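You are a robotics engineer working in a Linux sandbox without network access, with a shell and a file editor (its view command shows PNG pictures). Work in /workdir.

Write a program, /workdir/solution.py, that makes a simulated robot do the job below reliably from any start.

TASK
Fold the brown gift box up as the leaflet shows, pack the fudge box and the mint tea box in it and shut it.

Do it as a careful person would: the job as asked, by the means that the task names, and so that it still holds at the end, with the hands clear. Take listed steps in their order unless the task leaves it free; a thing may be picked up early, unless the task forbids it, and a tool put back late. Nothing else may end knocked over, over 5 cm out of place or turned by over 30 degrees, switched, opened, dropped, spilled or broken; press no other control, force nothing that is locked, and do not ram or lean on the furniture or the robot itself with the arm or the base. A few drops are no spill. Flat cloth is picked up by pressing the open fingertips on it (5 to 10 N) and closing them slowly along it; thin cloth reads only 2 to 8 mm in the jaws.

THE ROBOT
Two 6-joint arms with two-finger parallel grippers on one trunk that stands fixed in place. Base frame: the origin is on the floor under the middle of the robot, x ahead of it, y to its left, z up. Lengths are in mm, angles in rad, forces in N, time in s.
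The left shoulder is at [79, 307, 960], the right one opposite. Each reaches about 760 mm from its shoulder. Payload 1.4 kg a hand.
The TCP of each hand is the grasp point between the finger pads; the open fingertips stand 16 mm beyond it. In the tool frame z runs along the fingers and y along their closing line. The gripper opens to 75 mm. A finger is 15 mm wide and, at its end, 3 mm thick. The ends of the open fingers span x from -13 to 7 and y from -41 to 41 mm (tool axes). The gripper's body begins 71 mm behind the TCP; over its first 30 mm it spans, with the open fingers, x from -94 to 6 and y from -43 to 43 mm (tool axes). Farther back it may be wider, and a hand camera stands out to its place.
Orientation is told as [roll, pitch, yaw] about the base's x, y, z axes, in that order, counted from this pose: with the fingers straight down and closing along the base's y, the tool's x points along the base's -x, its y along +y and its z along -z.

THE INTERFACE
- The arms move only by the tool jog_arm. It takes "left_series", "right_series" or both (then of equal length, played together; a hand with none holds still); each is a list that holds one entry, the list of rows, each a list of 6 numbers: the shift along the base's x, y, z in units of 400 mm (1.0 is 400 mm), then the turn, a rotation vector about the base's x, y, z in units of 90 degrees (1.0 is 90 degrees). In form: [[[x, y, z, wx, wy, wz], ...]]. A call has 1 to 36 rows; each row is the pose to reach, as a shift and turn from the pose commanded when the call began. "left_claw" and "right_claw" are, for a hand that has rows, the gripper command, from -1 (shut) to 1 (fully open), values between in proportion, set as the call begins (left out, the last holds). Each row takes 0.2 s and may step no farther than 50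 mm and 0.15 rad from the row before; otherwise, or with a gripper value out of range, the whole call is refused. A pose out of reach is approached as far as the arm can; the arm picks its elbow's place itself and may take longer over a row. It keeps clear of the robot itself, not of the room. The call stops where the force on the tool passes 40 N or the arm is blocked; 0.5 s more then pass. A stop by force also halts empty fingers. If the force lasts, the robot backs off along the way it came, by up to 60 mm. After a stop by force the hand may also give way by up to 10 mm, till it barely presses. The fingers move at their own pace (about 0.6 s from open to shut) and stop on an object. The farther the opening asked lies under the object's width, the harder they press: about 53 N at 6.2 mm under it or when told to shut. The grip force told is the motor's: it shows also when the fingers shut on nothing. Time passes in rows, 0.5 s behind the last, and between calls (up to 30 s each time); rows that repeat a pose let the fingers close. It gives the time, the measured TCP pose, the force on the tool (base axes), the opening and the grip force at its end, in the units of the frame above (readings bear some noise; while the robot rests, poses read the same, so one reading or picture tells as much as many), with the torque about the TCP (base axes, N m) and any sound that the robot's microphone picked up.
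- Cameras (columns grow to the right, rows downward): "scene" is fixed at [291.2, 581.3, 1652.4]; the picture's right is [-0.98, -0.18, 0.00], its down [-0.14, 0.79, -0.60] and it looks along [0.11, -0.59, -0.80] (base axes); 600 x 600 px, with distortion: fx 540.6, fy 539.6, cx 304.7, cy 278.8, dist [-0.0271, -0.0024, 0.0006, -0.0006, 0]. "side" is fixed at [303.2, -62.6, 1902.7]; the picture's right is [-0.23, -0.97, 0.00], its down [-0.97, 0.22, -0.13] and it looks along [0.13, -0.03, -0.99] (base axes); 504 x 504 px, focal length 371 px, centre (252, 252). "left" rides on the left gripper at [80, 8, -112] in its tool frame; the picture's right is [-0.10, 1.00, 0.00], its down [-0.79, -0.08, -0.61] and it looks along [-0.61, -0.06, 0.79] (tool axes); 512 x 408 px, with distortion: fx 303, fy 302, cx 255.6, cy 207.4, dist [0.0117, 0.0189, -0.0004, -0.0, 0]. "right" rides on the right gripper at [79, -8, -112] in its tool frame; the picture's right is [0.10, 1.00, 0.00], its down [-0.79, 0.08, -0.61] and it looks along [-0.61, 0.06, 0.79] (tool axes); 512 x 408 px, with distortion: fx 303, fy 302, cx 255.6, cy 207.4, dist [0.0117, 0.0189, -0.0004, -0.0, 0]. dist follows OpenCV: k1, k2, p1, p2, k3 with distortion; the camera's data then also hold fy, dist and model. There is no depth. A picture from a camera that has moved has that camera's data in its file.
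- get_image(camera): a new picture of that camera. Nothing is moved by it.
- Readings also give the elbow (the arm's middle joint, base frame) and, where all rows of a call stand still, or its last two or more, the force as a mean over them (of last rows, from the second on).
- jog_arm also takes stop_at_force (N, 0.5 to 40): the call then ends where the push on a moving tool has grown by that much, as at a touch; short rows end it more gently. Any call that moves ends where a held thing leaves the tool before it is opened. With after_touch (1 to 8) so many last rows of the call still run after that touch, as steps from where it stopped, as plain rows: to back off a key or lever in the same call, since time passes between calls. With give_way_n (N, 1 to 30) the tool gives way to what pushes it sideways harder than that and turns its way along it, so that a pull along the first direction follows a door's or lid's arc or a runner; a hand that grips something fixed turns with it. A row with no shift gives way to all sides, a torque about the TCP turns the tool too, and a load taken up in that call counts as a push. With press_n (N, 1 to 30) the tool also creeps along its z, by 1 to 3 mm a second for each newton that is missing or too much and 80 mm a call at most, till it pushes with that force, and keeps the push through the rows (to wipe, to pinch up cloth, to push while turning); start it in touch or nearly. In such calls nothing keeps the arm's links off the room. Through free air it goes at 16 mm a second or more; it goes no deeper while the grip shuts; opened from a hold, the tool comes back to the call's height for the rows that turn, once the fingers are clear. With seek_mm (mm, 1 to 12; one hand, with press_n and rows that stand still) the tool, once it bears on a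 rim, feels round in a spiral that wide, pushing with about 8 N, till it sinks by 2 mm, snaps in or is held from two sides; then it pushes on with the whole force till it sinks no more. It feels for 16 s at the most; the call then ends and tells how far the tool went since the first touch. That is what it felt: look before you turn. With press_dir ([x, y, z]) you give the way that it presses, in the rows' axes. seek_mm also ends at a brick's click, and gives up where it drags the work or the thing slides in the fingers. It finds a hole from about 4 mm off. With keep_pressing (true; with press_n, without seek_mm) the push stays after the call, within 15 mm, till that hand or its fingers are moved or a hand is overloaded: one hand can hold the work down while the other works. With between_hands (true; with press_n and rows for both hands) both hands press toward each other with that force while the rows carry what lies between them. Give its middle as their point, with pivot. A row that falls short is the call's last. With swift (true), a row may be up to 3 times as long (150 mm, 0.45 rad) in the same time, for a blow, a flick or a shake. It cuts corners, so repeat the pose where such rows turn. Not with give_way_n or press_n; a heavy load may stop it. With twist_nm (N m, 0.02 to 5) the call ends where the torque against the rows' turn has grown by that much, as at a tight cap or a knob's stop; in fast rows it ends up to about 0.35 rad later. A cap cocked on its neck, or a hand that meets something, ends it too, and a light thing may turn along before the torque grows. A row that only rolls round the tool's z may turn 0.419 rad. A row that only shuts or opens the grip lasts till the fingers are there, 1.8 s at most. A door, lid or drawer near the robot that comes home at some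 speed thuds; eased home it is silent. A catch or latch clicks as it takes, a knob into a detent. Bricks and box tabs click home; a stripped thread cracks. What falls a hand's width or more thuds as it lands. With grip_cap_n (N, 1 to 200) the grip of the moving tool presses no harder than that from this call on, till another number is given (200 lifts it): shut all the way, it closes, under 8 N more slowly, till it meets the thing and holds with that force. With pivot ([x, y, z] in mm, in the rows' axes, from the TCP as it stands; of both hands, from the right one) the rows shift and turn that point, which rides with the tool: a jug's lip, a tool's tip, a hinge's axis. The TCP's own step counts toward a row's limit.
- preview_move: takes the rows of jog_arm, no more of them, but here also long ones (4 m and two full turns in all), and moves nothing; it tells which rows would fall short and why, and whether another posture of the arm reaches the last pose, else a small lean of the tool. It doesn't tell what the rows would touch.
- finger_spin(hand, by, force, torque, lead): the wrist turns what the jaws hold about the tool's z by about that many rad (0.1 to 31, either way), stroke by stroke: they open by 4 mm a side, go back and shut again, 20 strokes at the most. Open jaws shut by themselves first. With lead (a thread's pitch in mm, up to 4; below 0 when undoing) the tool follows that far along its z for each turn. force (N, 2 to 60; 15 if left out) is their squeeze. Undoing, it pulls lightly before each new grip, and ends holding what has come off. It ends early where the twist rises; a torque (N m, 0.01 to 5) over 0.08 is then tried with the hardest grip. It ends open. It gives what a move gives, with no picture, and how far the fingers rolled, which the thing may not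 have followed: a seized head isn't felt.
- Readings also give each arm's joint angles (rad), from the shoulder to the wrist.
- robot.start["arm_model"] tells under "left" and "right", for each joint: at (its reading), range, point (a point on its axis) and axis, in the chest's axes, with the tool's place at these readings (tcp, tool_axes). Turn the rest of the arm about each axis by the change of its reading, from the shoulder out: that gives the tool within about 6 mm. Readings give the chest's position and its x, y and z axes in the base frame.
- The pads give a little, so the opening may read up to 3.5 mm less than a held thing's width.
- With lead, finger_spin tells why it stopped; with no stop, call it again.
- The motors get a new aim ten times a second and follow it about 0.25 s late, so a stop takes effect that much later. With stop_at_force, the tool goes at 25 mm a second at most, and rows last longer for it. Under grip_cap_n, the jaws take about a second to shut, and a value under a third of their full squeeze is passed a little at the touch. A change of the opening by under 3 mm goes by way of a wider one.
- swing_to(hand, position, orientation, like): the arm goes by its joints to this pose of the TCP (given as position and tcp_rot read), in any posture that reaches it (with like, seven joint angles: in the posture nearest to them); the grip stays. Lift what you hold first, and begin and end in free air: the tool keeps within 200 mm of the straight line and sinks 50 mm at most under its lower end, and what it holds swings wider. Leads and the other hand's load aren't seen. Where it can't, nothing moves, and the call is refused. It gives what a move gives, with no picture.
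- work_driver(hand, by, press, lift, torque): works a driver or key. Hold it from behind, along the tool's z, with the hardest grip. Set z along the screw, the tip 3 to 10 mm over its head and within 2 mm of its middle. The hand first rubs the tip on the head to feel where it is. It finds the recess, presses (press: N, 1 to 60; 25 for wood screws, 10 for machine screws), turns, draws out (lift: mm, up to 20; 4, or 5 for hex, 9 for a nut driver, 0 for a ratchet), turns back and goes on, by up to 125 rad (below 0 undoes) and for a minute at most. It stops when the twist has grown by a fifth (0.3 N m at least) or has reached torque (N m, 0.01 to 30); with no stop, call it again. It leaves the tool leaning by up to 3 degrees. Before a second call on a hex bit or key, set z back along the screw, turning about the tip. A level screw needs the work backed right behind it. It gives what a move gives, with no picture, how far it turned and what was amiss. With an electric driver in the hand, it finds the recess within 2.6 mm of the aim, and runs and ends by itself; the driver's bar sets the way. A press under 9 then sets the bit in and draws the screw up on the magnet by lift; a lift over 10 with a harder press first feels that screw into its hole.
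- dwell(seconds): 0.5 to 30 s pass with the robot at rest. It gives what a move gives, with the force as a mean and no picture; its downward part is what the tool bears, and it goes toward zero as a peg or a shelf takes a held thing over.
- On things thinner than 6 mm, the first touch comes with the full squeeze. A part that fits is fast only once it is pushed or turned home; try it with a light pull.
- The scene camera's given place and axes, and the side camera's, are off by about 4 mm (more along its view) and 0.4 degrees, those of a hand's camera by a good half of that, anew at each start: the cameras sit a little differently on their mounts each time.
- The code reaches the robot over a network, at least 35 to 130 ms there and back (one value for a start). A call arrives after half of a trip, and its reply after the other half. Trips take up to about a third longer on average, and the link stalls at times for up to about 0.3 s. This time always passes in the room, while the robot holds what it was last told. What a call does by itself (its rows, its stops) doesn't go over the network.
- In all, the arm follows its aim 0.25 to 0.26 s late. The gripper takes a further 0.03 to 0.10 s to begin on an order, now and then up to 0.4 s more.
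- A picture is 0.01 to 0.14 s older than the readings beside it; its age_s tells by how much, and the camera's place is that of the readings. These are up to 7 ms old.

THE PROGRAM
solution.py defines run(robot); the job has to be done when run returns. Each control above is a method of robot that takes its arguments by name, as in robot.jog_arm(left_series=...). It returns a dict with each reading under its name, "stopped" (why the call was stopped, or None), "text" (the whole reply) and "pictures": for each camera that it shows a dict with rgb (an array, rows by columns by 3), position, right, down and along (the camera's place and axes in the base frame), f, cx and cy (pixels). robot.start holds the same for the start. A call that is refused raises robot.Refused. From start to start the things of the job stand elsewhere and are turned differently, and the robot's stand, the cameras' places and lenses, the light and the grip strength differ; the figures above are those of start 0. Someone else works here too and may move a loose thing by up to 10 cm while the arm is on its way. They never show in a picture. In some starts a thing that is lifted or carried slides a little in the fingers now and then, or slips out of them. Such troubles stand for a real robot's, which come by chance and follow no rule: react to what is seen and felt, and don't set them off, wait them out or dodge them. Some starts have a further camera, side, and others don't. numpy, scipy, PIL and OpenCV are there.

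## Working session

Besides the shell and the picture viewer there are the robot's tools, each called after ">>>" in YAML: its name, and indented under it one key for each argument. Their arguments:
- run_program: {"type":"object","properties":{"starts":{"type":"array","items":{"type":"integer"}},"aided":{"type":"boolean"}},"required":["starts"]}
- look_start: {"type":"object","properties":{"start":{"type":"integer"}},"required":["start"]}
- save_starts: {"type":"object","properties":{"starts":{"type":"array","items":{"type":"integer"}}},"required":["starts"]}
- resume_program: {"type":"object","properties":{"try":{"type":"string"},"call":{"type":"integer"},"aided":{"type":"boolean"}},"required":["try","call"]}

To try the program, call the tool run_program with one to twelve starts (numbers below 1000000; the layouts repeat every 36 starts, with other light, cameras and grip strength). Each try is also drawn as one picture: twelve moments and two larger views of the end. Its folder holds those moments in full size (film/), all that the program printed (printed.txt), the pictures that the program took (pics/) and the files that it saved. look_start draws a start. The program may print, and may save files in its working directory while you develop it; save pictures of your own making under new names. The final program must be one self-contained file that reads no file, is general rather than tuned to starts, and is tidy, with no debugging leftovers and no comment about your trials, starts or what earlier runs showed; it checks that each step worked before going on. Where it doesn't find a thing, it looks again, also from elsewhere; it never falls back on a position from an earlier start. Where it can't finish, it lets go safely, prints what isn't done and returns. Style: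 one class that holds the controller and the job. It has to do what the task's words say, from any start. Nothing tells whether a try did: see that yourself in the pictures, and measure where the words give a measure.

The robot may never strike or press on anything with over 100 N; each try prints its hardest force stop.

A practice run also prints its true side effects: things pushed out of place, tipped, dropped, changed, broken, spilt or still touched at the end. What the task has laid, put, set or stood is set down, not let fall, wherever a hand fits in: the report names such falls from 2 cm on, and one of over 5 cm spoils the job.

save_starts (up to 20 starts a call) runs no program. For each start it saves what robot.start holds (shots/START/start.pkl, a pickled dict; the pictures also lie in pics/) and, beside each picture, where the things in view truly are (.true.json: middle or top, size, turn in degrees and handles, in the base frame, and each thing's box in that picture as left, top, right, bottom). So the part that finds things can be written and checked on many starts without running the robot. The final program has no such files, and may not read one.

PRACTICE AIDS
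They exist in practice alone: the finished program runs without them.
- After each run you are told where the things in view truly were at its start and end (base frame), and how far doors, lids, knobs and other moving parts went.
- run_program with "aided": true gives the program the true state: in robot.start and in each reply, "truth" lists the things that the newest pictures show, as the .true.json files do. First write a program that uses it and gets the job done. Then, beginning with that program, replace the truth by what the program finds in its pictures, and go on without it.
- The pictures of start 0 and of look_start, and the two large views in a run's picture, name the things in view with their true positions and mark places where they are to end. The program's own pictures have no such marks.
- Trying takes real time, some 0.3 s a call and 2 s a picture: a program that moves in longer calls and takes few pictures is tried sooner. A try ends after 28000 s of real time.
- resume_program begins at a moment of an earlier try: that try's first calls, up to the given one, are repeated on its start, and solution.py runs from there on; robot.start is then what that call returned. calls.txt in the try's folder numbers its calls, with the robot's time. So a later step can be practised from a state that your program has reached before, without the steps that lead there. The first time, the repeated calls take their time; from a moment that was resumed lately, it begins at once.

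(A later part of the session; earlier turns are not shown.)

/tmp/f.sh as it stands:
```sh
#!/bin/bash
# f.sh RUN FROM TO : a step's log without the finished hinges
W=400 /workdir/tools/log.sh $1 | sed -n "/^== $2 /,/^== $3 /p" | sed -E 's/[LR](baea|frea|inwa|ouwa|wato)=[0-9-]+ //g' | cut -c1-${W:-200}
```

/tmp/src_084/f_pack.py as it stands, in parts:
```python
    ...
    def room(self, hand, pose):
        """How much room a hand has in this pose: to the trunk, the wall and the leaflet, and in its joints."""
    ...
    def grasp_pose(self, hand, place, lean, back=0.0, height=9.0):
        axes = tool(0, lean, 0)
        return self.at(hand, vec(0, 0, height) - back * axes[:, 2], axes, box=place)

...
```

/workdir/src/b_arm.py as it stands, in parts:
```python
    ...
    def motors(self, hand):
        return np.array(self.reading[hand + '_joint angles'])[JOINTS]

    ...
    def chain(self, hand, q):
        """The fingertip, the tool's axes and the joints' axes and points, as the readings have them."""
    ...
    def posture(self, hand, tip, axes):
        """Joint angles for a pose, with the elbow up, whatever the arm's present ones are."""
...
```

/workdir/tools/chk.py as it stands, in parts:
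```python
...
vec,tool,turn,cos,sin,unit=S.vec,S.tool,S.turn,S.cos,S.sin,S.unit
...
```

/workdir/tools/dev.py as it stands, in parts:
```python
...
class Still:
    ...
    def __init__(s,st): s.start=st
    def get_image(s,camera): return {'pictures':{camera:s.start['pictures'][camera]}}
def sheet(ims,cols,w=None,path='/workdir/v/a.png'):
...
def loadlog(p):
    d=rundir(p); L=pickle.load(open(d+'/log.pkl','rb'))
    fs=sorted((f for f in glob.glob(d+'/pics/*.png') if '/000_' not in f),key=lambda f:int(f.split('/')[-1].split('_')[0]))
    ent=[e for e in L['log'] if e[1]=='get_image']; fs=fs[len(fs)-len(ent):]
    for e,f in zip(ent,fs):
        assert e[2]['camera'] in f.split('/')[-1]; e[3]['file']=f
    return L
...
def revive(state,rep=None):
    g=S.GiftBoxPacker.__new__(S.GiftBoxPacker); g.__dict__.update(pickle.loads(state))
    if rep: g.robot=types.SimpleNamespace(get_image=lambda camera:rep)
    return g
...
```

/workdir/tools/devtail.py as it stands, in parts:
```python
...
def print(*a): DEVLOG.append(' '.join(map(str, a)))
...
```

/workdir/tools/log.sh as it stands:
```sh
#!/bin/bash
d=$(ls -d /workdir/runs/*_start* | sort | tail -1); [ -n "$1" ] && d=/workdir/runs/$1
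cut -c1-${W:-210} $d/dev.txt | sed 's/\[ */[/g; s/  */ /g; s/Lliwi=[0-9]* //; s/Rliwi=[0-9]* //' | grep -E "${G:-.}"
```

```bash
cd /workdir && W=200 /tmp/f.sh 085_start57 12 end | cut -c1-210 | head -90
```

```text
== 12 call 395 t=614 bawa=91 frwa=90 box[434, 2, 741]-2/0
 pack the fudge box f[417, 426, 750]-179/0 m[380, -415, 750]-1/0
#402 EST 0.53 [435.3 -3. -1.7] d[15.3 6.3 -1.7] | bawa=91 frwa=90 box[434, 2, 741]-2/0
#405 item [417.8 426.7 0.8] 0.98 L[-67 424 67] e[-3 -3 -2] a1 F[0 0 0] g75.1 R[-46 353 188] e[0 -1 0] a0 F[-1 0 0] g35.2 | bawa=91 frwa=90 box[434, 2, 741]-2/0
#407 gripped L[-34 428 8] e[-3 -1 -1] a1 F[0 0 0] g51.9 R[-46 353 188] e[0 -1 0] a0 F[1 1 0] g35.2 | bawa=91 frwa=90 box[434, 2, 741]-2/0
#410 in hand [5.3 -0.9] 0.98 L[-24 190 92] e[-4 0 -3] a1 F[0 0 -2] g51.9 | bawa=91 frwa=90 box[434, 2, 741]-2/0
#412 down L[0 42 13] e[-4 2 0] a1 F[0 1 4] g51.9 | bawa=91 frwa=90 box[434, 2, 741]-2/0
#416 inside [439.7 34.7 -2.6] 0.94 L[-11 27 135] e[-1 2 0] a1 F[-3 3 -1] g74.8 | bawa=91 frwa=90 box[433, 3, 741]-2/0
== 13 call 416 t=648 bawa=91 frwa=90 box[433, 3, 741]-2/0
 pack the mint tea box f[439, 44, 753]177/0 m[380, -415, 750]-1/0
#421 EST 0.49 [432.3 -0.4 -3.1] d[-3. 2.5 -1.4] | bawa=91 frwa=90 box[433, 3, 741]-2/0
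#424 item [380.5 -426.5 -0.5] 0.97 L[-70 340 189] e[0 1 -1] a0 F[-1 0 -1] g74.8 R[-67 429 69] e[-3 0 -1] a1 F[0 0 1] g75.0 | bawa=91 frwa=90 box[433, 3, 741]-2/0
#426 gripped L[-71 340 189] e[0 1 -1] a0 F[0 0 -2] g74.8 R[-30 428 9] e[-1 0 0] a0 F[-1 0 0] g53.1 | bawa=91 frwa=90 box[433, 3, 741]-2/0
#429 in hand [0.8 -0.4] 0.95 R[-19 189 94] e[1 -1 -1] a1 F[-1 0 -2] g52.9 | bawa=91 frwa=90 box[433, 3, 741]-2/0
#431 down R[14 40 16] e[-1 0 3] a0 F[-2 0 4] g52.9 | bawa=91 frwa=90 box[434, 3, 741]-2/0
#435 inside [444.1 -38.9 -3.6] 0.94 R[-10 27 134] e[0 2 -1] a1 F[-2 3 -1] g74.6 | bawa=91 frwa=90 box[433, 2, 741]-2/0
== 14 call 435 t=680 bawa=91 frwa=90 box[433, 2, 741]-2/0
 fold in the left lid wing f[439, 43, 753]177/0 m[444, -40, 753]-3/0
#440 EST 0.45 [433.7 -1.5 -2. ] d[1.4 -1.1 1.1] | bawa=91 frwa=90 box[433, 2, 741]-2/0
#444 held L[-19 345 190] e[1 0 0] a0 F[0 -1 -1] g74.8 R[-61 46 34] e[4 1 -1] a1 F[3 -1 8] g2.0 | bawa=91 frwa=90 box[406, 1, 742]-1/0
#452 EST 0.56 [405.1 -3. -2.3] d[5.1 -3. -2.3] | bawa=91 frwa=90 box[406, 1, 741]-1/0
#456 lid held L[-38 346 190] e[1 0 0] a0 F[-1 1 0] g74.8 R[70 34 232] e[-2 -1 -2] a1 F[-1 1 10] g2.0 | bawa=91 frwa=90 li=-4 box[406, 3, 741]-3/0
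#458 half L[31 111 137] e[-1 3 -1] a0 F[4 3 -2] g0.1 | bawa=91 frwa=90 li=-3 tufl=-2 box[405, 2, 741]-2/0
#459 far L[42 57 134] e[4 4 0] a1 F[-3 2 0] g0.1 | bawa=91 frwa=90 li=-3 box[405, 2, 742]-2/0
#461 left L[39 167 161] e[4 1 1] a1 F[0 -1 -2] g0.1 | bawa=91 frwa=90 li=-3 box[405, 2, 742]-2/0
#470 EST 0.39 [400. 0.1 -7.1] d[-5.1 3. -4.8] | bawa=91 frwa=90 box[405, 2, 741]-2/0
#470 SHOWS left lid wing 0.36 true 90.2
== 15 call 470 t=735 bawa=91 frwa=90 box[405, 2, 741]-2/0
 fold in the right lid wing f[410, 43, 753]177/0 m[415, -40, 753]-3/0
#475 EST 0.41 [400. -0.1 -7. ] d[-0. -0.2 0. ] | bawa=91 frwa=90 box[405, 2, 741]-2/0
#479 held L[-67 46 34] e[-2 1 -1] a1 F[1 1 8] g1.9 R[-19 344 187] e[1 -1 -3] a0 F[1 0 0] g44.7 | bawa=91 frwa=90 box[398, -2, 741]-2/0
#487 EST 0.33 [394.4 -4. -8.3] d[-5.6 -4. -8.3] | bawa=91 frwa=90 box[399, -2, 741]-1/0
#491 lid held L[69 34 232] e[-3 -1 -3] a1 F[0 -2 11] g2.0 R[35 338 187] e[0 -1 -3] a0 F[-1 0 0] g44.7 | bawa=91 frwa=90 li=-5 box[392, 8, 742]-8/0
#493 half R[32 111 137] e[0 3 0] a0 F[2 3 -1] g0.0 | bawa=91 frwa=90 li=-5 box[392, 9, 742]-9/0
#494 far R[43 57 134] e[5 4 -1] a1 F[-3 3 0] g0.0 | bawa=91 frwa=90 li=-5 box[392, 9, 742]-9/0
#496 left R[36 166 161] e[1 0 2] a1 F[0 0 -3] g0.0 | bawa=91 frwa=90 li=-5 box[392, 9, 742]-9/0
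#505 EST 0.41 [385.6 5.4 -7.8] d[-8.8 9.4 0.5] | bawa=91 frwa=90 box[392, 9, 741]-9/0
#505 SHOWS right lid wing 0.87 true 86.8
== 16 call 505 t=790 bawa=91 frwa=90 box[392, 9, 741]-9/0
 tuck the flap in and shut the lid f[403, 47, 753]172/0 m[377, -23, 753]-14/0
#510 EST 0.44 [385.5 5.2 -7.9] d[-0.1 -0.1 -0.1] | bawa=91 frwa=90 box[392, 9, 741]-9/0
#514 held L[-69 45 33] e[-4 0 -2] a2 F[1 0 10] g2.2 R[-20 339 191] e[0 -1 1] a0 F[2 0 0] g0.0 | bawa=91 frwa=90 box[394, 2, 741]-2/0
#522 EST 0.42 [391.5 -1.4 -1.9] d[-8.5 -1.4 -1.9] | bawa=91 frwa=90 box[395, 2, 741]-1/0
#526 lid held R[71 35 234] e[-2 0 -1] a0 F[-1 0 0] g1.9 | bawa=91 frwa=90 li=-4 box[394, 3, 742]-2/0
#527 flap softened 72 R[32 35 203] e[0 0 3] a0 F[-2 1 5] g1.9 | bawa=91 frwa=90 tufl=79 box[392, 2, 744]-1/3
#528 flap bent R[5 35 202] e[1 0 3] a1 F[1 -1 3] g1.9 | bawa=91 frwa=90 li=10 tufl=66 box[392, 2, 741]-1/0
#529 flap a R[7 35 197] e[3 4 2] a1 F[-2 2 4] g10.5 | bawa=91 frwa=90 li=8 tufl=73 box[392, 2, 741]-1/0
#530 flap b R[3 36 174] e[4 5 3] a2 F[0 1 6] g36.7 | bawa=91 frwa=90 li=8 tufl=89 box[392, 2, 741]-1/0
#531 flap 4.5 R[5 35 165] e[4 4 3] a2 F[-2 1 6] g36.8 | bawa=91 frwa=90 li=8 tufl=105 box[392, 2, 741]-1/0
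#532 upright R[23 36 173] e[4 5 5] a2 F[-1 2 2] g36.7 | bawa=91 frwa=90 tufl=103 box[393, 2, 742]-1/0
#534 astride L[52 21 181] e[-4 -2 5] a1 F[-5 1 1] g63.7 R[22 36 171] e[3 4 3] a1 F[-2 0 3] g36.7 | bawa=91 frwa=90 tufl=106 box[394, 1, 741]0/0
#535 handed L[49 17 176] e[-4 -1 3] a2 F[0 0 3] g51.9 R[21 35 166] e[2 4 -3] a1 F[-1 2 5] g36.7 | bawa=91 frwa=90 tufl=114 box[394, 1, 741]0/0
#536 handed L[46 18 173] e[-2 0 -1] a1 F[4 -1 1] g42.6 R[20 36 160] e[1 5 -8] a2 F[-2 2 3] g36.6 | bawa=91 frwa=90 tufl=122 box[394, 1, 741]0/0
#537 handed L[46 17 173] e[-2 -1 0] a1 F[2 1 4] g43.0 R[19 33 163] e[-1 2 -5] a1 F[1 0 -1] g36.5 | bawa=91 frwa=90 tufl=121 box[394, 1, 741]0/0
#540 box held L[46 17 173] e[-3 -1 0] a1 F[2 0 3] g42.6 R[-42 72 61] e[0 -1 3] a1 F[0 0 8] g0.2 | bawa=91 frwa=90 tufl=122 box[394, 1, 741]0/0
#541 12 (2.4) L[19 17 163] e[-8 -1 -3] a3 F[4 0 4] g43.2 R[-42 72 61] e[0 -1 3] a1 F[0 -1 7] g0.2 | bawa=91 frwa=90 li=15 tufl=118 box[394, 1, 741]0/0
#542 22 (3.2) L[5 16 156] e[-6 -1 -1] a2 F[4 -1 4] g43.3 R[-42 72 61] e[0 -1 3] a1 F[0 0 7] g0.2 | bawa=91 frwa=90 li=23 tufl=117 box[394, 1, 741]0/0
#543 32 (2.4) L[-9 17 144] e[-5 -1 -1] a1 F[2 -1 4] g43.2 R[-42 72 61] e[0 -1 3] a1 F[0 -1 8] g0.2 | bawa=91 frwa=90 li=34 tufl=116 box[394, 1, 741]0/0
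#546 44 (2.5) L[-27 17 123] e[-9 0 -5] a2 F[0 -1 5] g43.2 R[-53 130 114] e[3 1 3] a1 F[2 -1 -1] g0.2 | bawa=91 frwa=90 li=49 tufl=113 box[392, 2, 741]0/0
#547 54 (2.1) L[-37 18 105] e[-9 1 -7] a3 F[-2 0 4] g43.2 R[-53 130 114] e[3 1 3] a1 F[1 -1 -1] g0.2 | bawa=91 frwa=90 li=60 tufl=111 box[392, 3, 741]-1/0
 #548 NOTE ['stopped in row 3 (left hand): the held thing left the tool; the commanded pose is now the measured one']
#549 62 (1.2) L[-43 22 87] e[-10 5 -12] a3 F[-1 -1 -1] g42.9 R[-57 130 110] e[0 1 -2] a0 F[-2 0 1] g0.2 | bawa=91 frwa=90 li=72 tufl=106 box[392, 6, 741]-1/0
#550 71 (0.1) L[-35 18 89] e[3 0 6] a1 F[-2 1 7] g42.4 R[-57 130 109] e[0 1 -2] a0 F[0 1 1] g0.2 | bawa=91 frwa=91 li=70 tufl=106 box[406, 2, 741]-1/0
#552 taken L[-35 17 89] e[3 -1 6] a1 F[-1 2 6] g42.5 R[-28 53 96] e[1 2 -2] a0 F[1 0 4] g0.2 | bawa=91 frwa=91 li=77 tufl=106 box[407, 1, 741]-2/0
#554 let go L[-79 63 126] e[2 -2 6] a2 F[0 -1 0] g75.1 R[-28 54 95] e[1 3 -3] a1 F[2 -1 3] g0.2 | bawa=91 frwa=87 li=78 tufl=98 box[406, 1, 741]-2/0
#555 shut L[-82 66 121] e[-1 0 1] a0 F[2 -2 -1] g75.1 R[-16 41 85] e[18 -9 15] a6 F[0 1 12] g0.2 | bawa=91 frwa=87 li=82 tufl=96 box[406, 1, 741]-2/0
#566 EST 0.57 [404.6 -2.9 -3. ] d[13.1 -1.5 -1.1] | bawa=91 frwa=87 li=82 tufl=96 box[406, 1, 741]-2/0
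#566 SHOWS lid 0.84 true 81.7
== end call 566 t=886 bawa=91 frwa=87 li=82 tufl=96 box[406, 1, 741]-2/0
```

```bash
cd /workdir && W=200 /tmp/f.sh 085_start37 13 end | head -14; python3 - <<'EOF'
import sys; sys.path.insert(0,'/workdir/tools')
from chk import *
L=loadlog('085_start37')
for n,name,kw,rep,st in L['log']:
    if 398<=n<=405 and name!='get_image': print(n,name,rep['stopped'],rep['text'][:600].replace('\n',' | '), np.degrees(rep['right_joint angles']).round())
EOF
```

```text
== 13 call 397 t=618 bawa=85 frwa=91 box[430, 11, 741]-3/0
 pack the mint tea box f[440, 50, 753]-3/0 m[236, -504, 750]99/0
#402 EST 0.55 [426.1 3.8 -3.4] d[1.2 0.9 -0.2] | bawa=85 frwa=91 box[430, 11, 741]-3/0
 #404 NOTE ["right hand out of reach, approached as far as the arm can: row 2 (row 2: the arm would meet the robot's body; short by 5.0 mm and 0.0 rad)"]
#404 FAIL pick<pack<pack_item L[-69 342 188] e[0 0 0] a0 F[-2 -1 -1] g74.5 R[-184 476 69] e[0 0 0] a0 F[0 -1 1] g75.0 | bawa=85 frwa=91 box[430, 11, 741]-3/0
Trouble in the step "pack the mint tea box": the arms stopped: out of reach.
#416 EST 0.51 [426.3 3.6 -3.5] d[0.3 -0.2 -0. ] | bawa=85 frwa=91 box[430, 11, 741]-3/0
 #418 NOTE ["right hand out of reach, approached as far as the arm can: row 2 (row 2: the arm would meet the robot's body; short by 7.0 mm and 0.0 rad)"]
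#418 FAIL pick<pack<pack_item L[-69 341 188] e[0 0 0] a0 F[0 1 0] g74.5 R[-184 475 71] e[0 0 0] a0 F[1 -1 1] g75.0 | bawa=85 frwa=91 box[430, 11, 741]-3/0
Trouble in the step "pack the mint tea box": the arms stopped: out of reach.
#430 EST 0.46 [426.1 3.7 -3.2] d[-0.2 0.1 0.3] | bawa=85 frwa=91 box[430, 11, 741]-3/0
 #432 NOTE ["right hand out of reach, approached as far as the arm can: row 2 (row 2: the arm would meet the robot's body; short by 7.0 mm and 0.0 rad)"]
#432 FAIL pick<pack<pack_item L[-65 341 190] e[0 0 0] a0 F[-1 1 0] g74.5 R[-186 476 72] e[0 0 0] a0 F[-1 0 2] g75.0 | bawa=85 frwa=91 box[430, 11, 741]-3/0
Trouble in the step "pack the mint tea box": the arms stopped: out of reach.
398 jog_arm None time_s: 621.2 | left_position: [383.3, 358.8, 945.8] | left_tcp_rot: [0.108, -0.237, -1.342] | left_ft_force: [-2.3, 1.1, -1.3] | left_moment: [-0.04, -0.06, 0.03] | left_finger_gap: 74.5 | left_gripper_force: 0.1 | left_joint angles: [-0.164, 0.12, 0.0, 1.819, 1.077, 1.342, -1.478] | left_elbow: [110.8, 308.8, 1222.1] | right_position: [385.2, -337.8, 944.7] | right_tcp_rot: [-0.073, -0.248, 1.365] | right_ft_force: [3.1, -1.9, 0.9] | right_moment: [-0.03, 0.04, 0.02] | right_finger_gap: 34.9 | right_gripper_force: 0.1 | right_joint angles: [-0.106, 0.143, 0.0, 1.792, 1.107, 1.333, -1.449] | right_elbow: [118.8, -304.2, 122 [ -6.   8.   0. 103.  63.  76. -83.]
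403 jog_arm None time_s: 630.3 | left_position: [380.9, 358.7, 944.8] | left_tcp_rot: [0.094, -0.244, -1.361] | left_ft_force: [-3.0, -1.5, -1.4] | left_moment: [0.02, -0.02, 0.02] | left_finger_gap: 74.5 | left_gripper_force: 0.0 | left_joint angles: [-0.171, 0.124, 0.0, 1.815, 1.096, 1.33, -1.508] | left_elbow: [111.1, 308.0, 1221.0] | right_position: [229.7, -448.1, 859.4] | right_tcp_rot: [0.014, -0.502, -1.487] | right_ft_force: [2.2, 0.3, 0.0] | right_moment: [0.06, 0.03, 0.02] | right_finger_gap: 75.0 | right_gripper_force: 0.0 | right_joint angles: [-0.578, -0.276, 0.0, 2.573, 0.508, 1.951, 0.84] | right_elbow: [16.2, -269.1, 1213.2] [-33. -16.   0. 147.  29. 112.  48.]
404 jog_arm None time_s: 631.3 | left_position: [381.0, 358.7, 944.9] | left_tcp_rot: [0.094, -0.244, -1.361] | left_ft_force: [-2.5, -0.8, -0.6] | left_moment: [0.05, -0.02, 0.04] | left_finger_gap: 74.5 | left_gripper_force: 0.0 | left_joint angles: [-0.171, 0.124, 0.0, 1.815, 1.096, 1.33, -1.508] | left_elbow: [111.1, 308.0, 1221.0] | right_position: [222.8, -444.4, 822.6] | right_tcp_rot: [-0.024, -0.478, -1.48] | right_ft_force: [0.5, 0.7, 0.9] | right_moment: [0.04, 0.02, 0.02] | right_finger_gap: 75.0 | right_gripper_force: 0.1 | right_joint angles: [-0.579, -0.157, 0.0, 2.653, 0.354, 1.955, 0.85] | right_elbow: [41.7, -290.9, 1222.0] [-33.  -9.   0. 152.  20. 112.  49.]
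405 jog_arm None time_s: 632.0 | left_position: [381.1, 358.8, 944.9] | left_tcp_rot: [0.094, -0.244, -1.361] | left_ft_force: [-2.4, -0.5, -0.7] | left_moment: [0.04, -0.02, 0.04] | left_finger_gap: 74.5 | left_gripper_force: 0.0 | left_joint angles: [-0.171, 0.124, 0.0, 1.815, 1.096, 1.33, -1.508] | left_elbow: [111.1, 308.0, 1221.0] | right_position: [226.8, -446.4, 823.2] | right_tcp_rot: [-0.009, -0.489, -1.483] | right_ft_force: [0.5, -0.1, -0.8] | right_moment: [0.0, -0.06, 0.01] | right_finger_gap: 75.0 | right_gripper_force: 0.1 | right_joint angles: [-0.578, -0.157, 0.0, 2.655, 0.335, 1.955, 0.848] | right_elbow: [41.7, -290.9, 122 [-33.  -9.   0. 152.  19. 112.  49.]
```

```bash
cd /workdir && python3 - <<'EOF'
import sys; sys.path.insert(0,'/workdir/tools')
from chk import *
L=loadlog('085_start37')
g=revive(L['end']); print(g.items, g.arms['right'].point)
for n,name,kw,rep,st in L['log']:
    if n in (403,404):
        g.reading=rep; q=g.motors('right'); tip,axes,axis,point=g.chain('right',q)
        print(n,'tip',tip,'\n',axes.round(2)*10,'\ncam',tip+axes@vec(80,0,-128),'\npoints',point, 'camera pos',)
it=g.items['mint tea box']
for lean in (30,15,0,45):
  for yaw in (it[2]+90)%180+vec(-270,-90,90):
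    if abs(yaw)<115:
        r=[g.room('right',g.grasp_pose('right',vec(*it[:2],yaw),lean,*off)) for off in ((0,9),(70,9),(70,45))]
        q=g.posture('right',*g.grasp_pose('right',vec(*it[:2],yaw),lean,70,9)[:2])
        print(lean,yaw.round(),np.array(r),None if q is None else np.degrees(q))
EOF
grep -l "meet the robot" runs/*/printed.txt | wc -l;  grep -h "meet the robot" runs/*/printed.txt | cut -c1-200 | sort | uniq -c | sort -rn | head -20; ls -d runs/*_start1 runs/*_start37
```

```text
{'fudge box': array([434.3,  39.3,  -4.2]), 'mint tea box': array([ 225., -500.,  -84.])} [[  60.  -299.9  919. ]
 [  79.5 -295.4  959.9]
 [ 119.8 -286.1 1220.6]
 [ 364.9 -229.9 1240.9]
 [ 403.7 -221.  1167. ]
 [ 365.3 -229.6 1131.6]]
403 tip [ 230.4 -455.6  845.2] 
 [[-0.7 10.   0.5]
 [ 8.7  0.9 -4.8]
 [-4.8  0.1 -8.8]] 
cam [ 217.6 -324.5  918.9] 
points [[  60.  -299.9  919. ]
 [  76.8 -310.8  959.9]
 [  16.5 -271.5 1213.9]
 [ 203.3 -393.5 1096.1]
 [ 255.  -427.2 1039.2]
 [ 225.7 -423.6  995.2]] camera pos
404 tip [ 223.2 -451.7  808. ] 
 [[-0.8 10.   0.2]
 [ 8.8  0.8 -4.6]
 [-4.6 -0.2 -8.9]] 
cam [ 214.5 -322.1  884.9] 
points [[  60.  -299.9  919. ]
 [  76.8 -310.8  959.9]
 [  42.2 -288.2 1220.6]
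 [ 205.7 -395.2 1061. ]
 [ 255.2 -427.6 1001.4]
 [ 224.2 -423.   958.8]] camera pos
30 -84.0 [15.4 26.2 43.4] [-33.   -9.3 152.6  17.4 112.   48.2]
30 96.0 [-inf -inf -inf] None
15 -84.0 [18.1 38.1 63.7] [-45.1   0.8 138.5  29.6  98.5  39.3]
15 96.0 [-inf -inf -inf] None
0 -84.0 [16.6 16.3 16.3] [-53.3  15.2 122.1  43.6  89.2  32.1]
0 96.0 [-inf -inf -inf] None
45 -84.0 [10.  11.4 21.9] [-16.7  -9.6 163.    6.2 129.9  60.6]
45 96.0 [-inf -inf -inf] None
4
      1 right hand would fall short: row 16, 17 (row 16: the arm would meet the robot's body; short by 12.0 mm and 0.0 rad; no clear posture reaches the last pose from here; it does with the tool turned by [-
      1 right hand would fall short: row 15, 16, 17, 18, 19, 20, 21, 22, 23, 24, 25 (row 15: the arm would meet the robot's body; short by 11.0 mm and 0.0 rad; no clear posture reaches the last pose from here
      1    #83 NOTE ["right hand out of reach, approached as far as the arm can: row 4 (row 4: the arm would meet the robot's body; short by 7.0 mm and 0.0 rad)"]
      1    #69 NOTE ["right hand out of reach, approached as far as the arm can: row 11 (row 11: the arm would meet the robot's body; short by 20.0 mm and 0.035 rad)"]
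      1    #54 NOTE ["right hand out of reach, approached as far as the arm can: row 7 (row 7: the arm would meet the robot's body; short by 15.0 mm and 0.052 rad)"]
runs/056_start1
runs/071_start1
runs/076_start1
runs/085_start37
```

```bash
cd /workdir && W=200 /tmp/f.sh 085_start65 16 end | cut -c1-210 | head -120
```

```text
== 16 call 510 t=810 bawa=86 frwa=90 box[402, -4, 741]0/0
 tuck the flap in and shut the lid f[410, 36, 753]180/0 m[413, -46, 753]179/0
#515 EST 0.54 [401.8 -3.1 -0.5] d[-0.1 -0.2 0.1] | bawa=86 frwa=90 box[402, -4, 741]0/0
#519 lid held R[70 35 231] e[-2 0 -3] a1 F[-3 0 0] g1.9 | bawa=86 frwa=90 li=2 box[399, -8, 742]-1/0
#520 flap softened 72 R[33 37 202] e[1 2 2] a1 F[-1 2 7] g1.9 | bawa=86 frwa=90 li=2 tufl=80 box[398, -9, 742]0/0
#521 flap bent R[5 38 200] e[1 3 1] a1 F[1 0 3] g1.9 | bawa=88 frwa=90 li=12 tufl=68 box[398, -9, 741]0/0
#522 flap a R[8 38 197] e[4 7 2] a2 F[0 2 3] g10.4 | bawa=88 frwa=90 li=10 tufl=72 box[398, -9, 741]0/0
#523 flap b R[6 38 178] e[7 7 8] a3 F[0 2 7] g36.7 | bawa=88 frwa=90 li=8 tufl=84 box[398, -9, 741]0/0
#524 flap 4.5 R[9 36 169] e[8 5 7] a2 F[-2 1 8] g36.7 | bawa=88 frwa=90 li=8 tufl=101 box[398, -7, 741]0/0
#525 flap 5.0 R[7 36 169] e[7 5 7] a2 F[0 0 4] g36.7 | bawa=88 frwa=90 li=9 tufl=103 box[398, -7, 741]0/0
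#526 flap 5.5 R[5 36 164] e[4 5 2] a2 F[1 1 5] g36.7 | bawa=88 frwa=90 li=11 tufl=109 box[398, -7, 741]0/0
#527 upright R[24 35 169] e[5 4 1] a2 F[-2 1 2] g36.6 | bawa=88 frwa=90 tufl=112 box[398, -7, 741]0/0
#529 astride L[54 22 177] e[-3 -1 1] a1 F[-5 1 0] g63.9 R[25 35 169] e[5 4 1] a2 F[-1 1 2] g36.6 | bawa=88 frwa=90 tufl=113 box[398, -7, 741]1/0
#530 handed L[52 18 176] e[-1 0 3] a1 F[-2 0 -1] g51.8 R[23 37 165] e[4 6 -3] a2 F[1 0 3] g36.6 | bawa=88 frwa=90 li=2 tufl=119 box[398, -7, 741]1/0
#531 handed L[48 18 173] e[-1 0 0] a1 F[3 -1 1] g42.9 R[20 36 159] e[1 5 -9] a2 F[-1 1 2] g36.5 | bawa=88 frwa=90 tufl=124 box[398, -7, 741]1/0
#532 handed L[46 18 173] e[-3 0 -1] a1 F[2 -1 4] g42.9 R[19 34 160] e[0 2 -8] a2 F[0 1 -1] g36.6 | bawa=88 frwa=90 li=2 tufl=123 box[398, -7, 741]1/0
#535 box held L[45 17 173] e[-3 -1 -1] a1 F[1 1 3] g42.9 R[-43 71 62] e[-1 -1 4] a1 F[-1 0 9] g0.1 | bawa=88 frwa=90 li=2 tufl=123 box[398, -7, 741]1/0
#536 12 (2.8) L[16 17 162] e[-11 -1 -4] a2 F[3 -1 3] g43.3 R[-43 71 61] e[-1 -1 3] a1 F[-1 0 7] g0.1 | bawa=91 frwa=90 li=13 tufl=121 box[398, -7, 741]1/0
#537 22 (2.3) L[4 17 155] e[-7 -1 -1] a2 F[3 -1 4] g43.0 R[-43 71 61] e[-1 -1 3] a1 F[0 0 8] g0.1 | bawa=91 frwa=90 li=21 tufl=121 box[398, -7, 741]1/0
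#538 32 (3.1) L[-8 17 146] e[-4 -1 1] a1 F[1 -1 5] g43.5 R[-42 71 62] e[0 -2 4] a1 F[0 0 8] g0.1 | bawa=91 frwa=90 li=30 tufl=121 box[398, -7, 741]1/0
 #540 NOTE ['stopped in row 1 (left hand): the held thing left the tool; the commanded pose is now the measured one']
#542 44 (2.9) L[-26 17 125] e[-7 -1 -4] a2 F[1 -1 4] g43.0 R[-55 129 115] e[1 0 4] a1 F[0 -1 -2] g0.1 | bawa=91 frwa=90 li=46 tufl=120 box[399, -8, 741]1/0
#543 54 (3.1) L[-35 18 107] e[-7 1 -6] a2 F[-1 0 5] g43.0 R[-55 129 115] e[2 0 4] a1 F[1 -1 -2] g0.1 | bawa=91 frwa=90 li=58 tufl=119 box[398, -7, 741]1/0
#544 62 (2.8) L[-42 19 88] e[-9 2 -11] a3 F[1 -1 3] g43.0 R[-55 129 115] e[2 0 4] a1 F[1 -1 -2] g0.1 | bawa=91 frwa=90 li=70 tufl=116 box[398, -7, 741]1/0
 #545 NOTE ['stopped in row 4 (left hand): the held thing left the tool; the commanded pose is now the measured one']
#546 71 (0.0) L[-40 15 86] e[-2 -3 3] a2 F[0 0 7] g42.8 R[-57 129 109] e[0 0 -2] a1 F[-2 -1 0] g0.1 | bawa=91 frwa=90 li=71 tufl=113 box[408, -10, 741]2/0
 #547 NOTE ['stopped in row 1 (left hand): the held thing left the tool; the commanded pose is now the measured one']
#547 FAIL press_shut<shut_lid L[-39 14 89] e[0 0 0] a0 F[0 1 3] g42.7 R[-57 131 109] e[0 0 0] a0 F[1 1 0] g0.1 | bawa=91 frwa=90 li=71 tufl=113 box[408, -10, 741]2/0
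Trouble in the step "tuck the flap in and shut the lid": the arms stopped: stopped in row 1 (left hand): the held thing left the tool; the commanded pose is now the measured one.
#563 EST 0.50 [391.4 -2.1 2.5] d[-10.4 1. 2.9] li=46 | bawa=91 frwa=90 li=41 tufl=73 box[393, -5, 741]3/0
#568 EST 0.52 [390. -0.9 3. ] d[-1.4 1.2 0.5] li=45 tufl=71 | bawa=91 frwa=90 li=41 tufl=73 box[393, -5, 741]3/0
#572 box held L[-46 68 68] e[-4 -4 6] a2 F[-1 0 13] g0.0 | bawa=91 frwa=90 li=41 tufl=73 box[393, -5, 741]3/0
#575 FAIL check_card<hold_lid<raise_lid L[-45 68 67] e[-3 -4 5] a2 F[0 0 12] g0.0 R[-56 33 145] e[2 -2 5] a2 F[0 0 1] g0.0 | bawa=91 frwa=90 li=37 tufl=88 box[394, -4, 741]3/0
Trouble in the step "tuck the flap in and shut the lid": the right hand has no card between its fingers.
#589 EST 0.38 [400. -0.3 2.8] d[10. 0.6 -0.2] li=32 | bawa=91 frwa=84 li=36 tufl=73 box[397, -2, 741]3/0
#594 EST 0.45 [400.3 -1. 3.1] d[0.3 -0.7 0.3] li=32 tufl=74 | bawa=91 frwa=84 li=36 tufl=73 box[397, -2, 741]3/0
#598 box held L[-46 69 66] e[-5 -2 4] a1 F[-2 2 13] g0.0 | bawa=84 frwa=84 li=36 tufl=73 box[397, -2, 741]3/0
#602 lid held L[-43 71 64] e[-1 0 2] a0 F[-1 0 11] g0.0 R[-26 30 194] e[12 -5 30] a9 F[-4 -1 10] g2.3 | bawa=84 frwa=84 li=37 tufl=35 box[408, 6, 741]6/0
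#603 lid raised L[-43 70 65] e[-1 -1 3] a1 F[-1 1 11] g0.0 R[128 24 207] e[2 -11 10] a4 F[-1 -3 3] g2.1 | bawa=84 frwa=84 li=-31 tufl=73 box[408, 6, 741]6/0
#608 lid free L[-43 70 65] e[-1 -1 3] a1 F[0 1 10] g0.0 R[-9 102 236] e[5 1 7] a2 F[1 -1 0] g73.9 | bawa=84 frwa=84 li=5 tufl=59 box[408, 6, 741]6/0
#615 EST 0.43 [411.2 8.2 5.7] d[10.9 9.2 2.7] li=0 | bawa=84 frwa=84 li=5 tufl=59 box[408, 6, 741]6/0
#620 EST 0.58 [411.2 7.9 5.8] d[-0. -0.3 0.1] li=0 tufl=59 | bawa=84 frwa=84 li=5 tufl=59 box[408, 6, 741]6/0
#626 EST 0.42 [410.9 7.6 6. ] d[-0.3 -0.3 0.3] | bawa=84 frwa=84 li=5 tufl=59 box[408, 6, 741]6/0
#630 held L[-62 46 34] e[3 1 -1] a1 F[1 -2 8] g2.0 R[-22 337 187] e[-2 -1 -3] a1 F[1 0 0] g73.9 | bawa=84 frwa=90 li=5 tufl=59 box[404, 2, 742]2/0
#638 EST 0.50 [403.9 2.3 1.2] d[3.9 2.3 1.2] | bawa=84 frwa=90 li=3 tufl=59 box[404, 1, 741]1/0
#642 lid held R[36 37 218] e[3 2 3] a1 F[2 -2 4] g2.1 | bawa=84 frwa=90 li=6 tufl=58 box[404, 1, 741]1/0
#643 flap softened 74 R[32 35 201] e[1 0 3] a1 F[1 2 4] g2.1 | bawa=84 frwa=90 li=3 tufl=84 box[403, 0, 741]2/0
#644 flap bent R[5 36 200] e[1 0 3] a1 F[1 0 4] g2.1 | bawa=84 frwa=90 li=16 tufl=70 box[403, 0, 741]2/0
#645 flap a R[20 31 198] e[1 0 -1] a1 F[1 0 -2] g10.3 | bawa=84 frwa=90 li=8 tufl=81 box[404, 2, 741]2/0
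#646 flap b R[10 32 171] e[-1 1 -3] a1 F[0 0 3] g36.3 | bawa=84 frwa=90 li=8 tufl=97 box[404, 2, 741]2/0
#647 flap 4.5 R[8 32 161] e[-1 1 -4] a1 F[0 -1 3] g36.4 | bawa=84 frwa=90 li=10 tufl=108 box[404, 2, 741]2/0
#648 upright R[19 31 168] e[0 0 1] a1 F[-2 0 2] g36.3 | bawa=84 frwa=90 li=5 tufl=105 box[404, 2, 741]2/0
#650 astride L[52 21 180] e[-4 -1 3] a1 F[-4 1 1] g63.5 R[19 32 168] e[0 1 0] a1 F[-1 1 1] g36.3 | bawa=84 frwa=90 li=5 tufl=106 box[404, 2, 741]2/0
#651 handed L[50 16 179] e[-3 -2 6] a1 F[-1 1 1] g51.7 R[19 32 166] e[0 1 -2] a0 F[0 -1 1] g36.3 | bawa=84 frwa=90 li=5 tufl=109 box[404, 2, 741]2/0
#652 handed L[46 16 177] e[-2 -2 3] a1 F[4 0 3] g42.7 R[18 32 162] e[-1 1 -5] a1 F[-1 1 1] g35.8 | bawa=84 frwa=90 li=8 tufl=113 box[404, 2, 741]2/0
#653 handed L[47 16 176] e[-2 -3 2] a1 F[0 0 3] g42.7 R[18 32 163] e[-1 1 -5] a1 F[-1 0 0] g35.8 | bawa=84 frwa=90 li=8 tufl=113 box[404, 2, 741]2/0
#656 box held L[47 16 175] e[-2 -2 2] a1 F[-2 0 3] g42.7 R[-42 71 64] e[0 -2 6] a1 F[-1 1 11] g0.1 | bawa=84 frwa=90 li=9 tufl=114 box[404, 2, 741]2/0
#657 12 (2.2) L[11 17 157] e[-16 -1 -9] a4 F[3 -1 3] g42.9 R[-42 71 64] e[0 -2 6] a1 F[-2 0 9] g0.1 | bawa=87 frwa=90 li=27 tufl=114 box[404, 2, 741]2/0
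#658 22 (2.0) L[-2 16 149] e[-13 -1 -8] a3 F[2 -1 2] g43.2 R[-42 71 64] e[0 -2 6] a1 F[-1 0 9] g0.1 | bawa=88 frwa=90 li=34 tufl=114 box[404, 2, 741]2/0
 #659 NOTE ['stopped in row 1 (left hand): the held thing left the tool; the commanded pose is now the measured one']
#660 32 (1.2) L[-12 17 139] e[-9 0 -6] a2 F[1 -2 3] g43.0 R[-43 70 63] e[-1 -3 5] a1 F[-3 0 9] g0.1 | bawa=88 frwa=90 li=41 tufl=113 box[404, 2, 741]2/0
#663 44 (1.6) L[-25 19 122] e[-7 2 -6] a2 F[-1 -1 4] g43.0 R[-54 132 110] e[2 3 -1] a1 F[0 0 -2] g0.1 | bawa=88 frwa=90 li=53 tufl=113 box[404, 4, 741]2/0
#664 54 (0.8) L[-33 20 108] e[-5 2 -5] a2 F[-1 0 3] g43.0 R[-54 132 110] e[2 3 -1] a1 F[0 -2 -2] g0.1 | bawa=88 frwa=90 li=62 tufl=112 box[404, 4, 741]2/0
#665 62 (2.0) L[-38 19 95] e[-5 2 -4] a2 F[0 0 3] g42.8 R[-53 132 111] e[3 3 -1] a1 F[-1 -1 -2] g0.1 | bawa=88 frwa=90 li=70 tufl=111 box[405, 5, 742]2/0
#666 71 (0.1) L[-35 16 88] e[2 -1 5] a1 F[-2 0 5] g42.7 R[-54 132 111] e[3 3 0] a1 F[0 -1 -1] g0.1 | bawa=88 frwa=90 li=73 tufl=109 box[414, 3, 741]3/0
#668 taken L[-36 16 87] e[2 -1 4] a1 F[-1 0 6] g42.6 R[-23 51 97] e[5 0 -1] a1 F[0 1 4] g0.1 | bawa=88 frwa=90 li=78 tufl=110 box[414, 3, 741]3/0
#670 let go L[-79 64 125] e[2 -2 5] a1 F[1 0 -1] g74.5 R[-23 51 96] e[6 0 -2] a1 F[0 0 3] g0.1 | bawa=88 frwa=87 li=79 tufl=96 box[412, 4, 741]2/0
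#671 shut L[-80 66 122] e[1 0 2] a0 F[2 -1 -3] g74.5 R[-33 56 71] e[1 5 0] a1 F[-1 3 15] g0.1 | bawa=89 frwa=87 li=93 tufl=86 box[407, 0, 741]0/0
#682 EST 0.50 [406. 1. 0.3] d[2. -1.2 -0.9] | bawa=89 frwa=87 li=93 tufl=86 box[407, 0, 741]0/0
#682 SHOWS lid 0.99 true 93.3
== end call 682 t=1069 bawa=89 frwa=87 li=93 tufl=86 box[407, 0, 741]0/0
```

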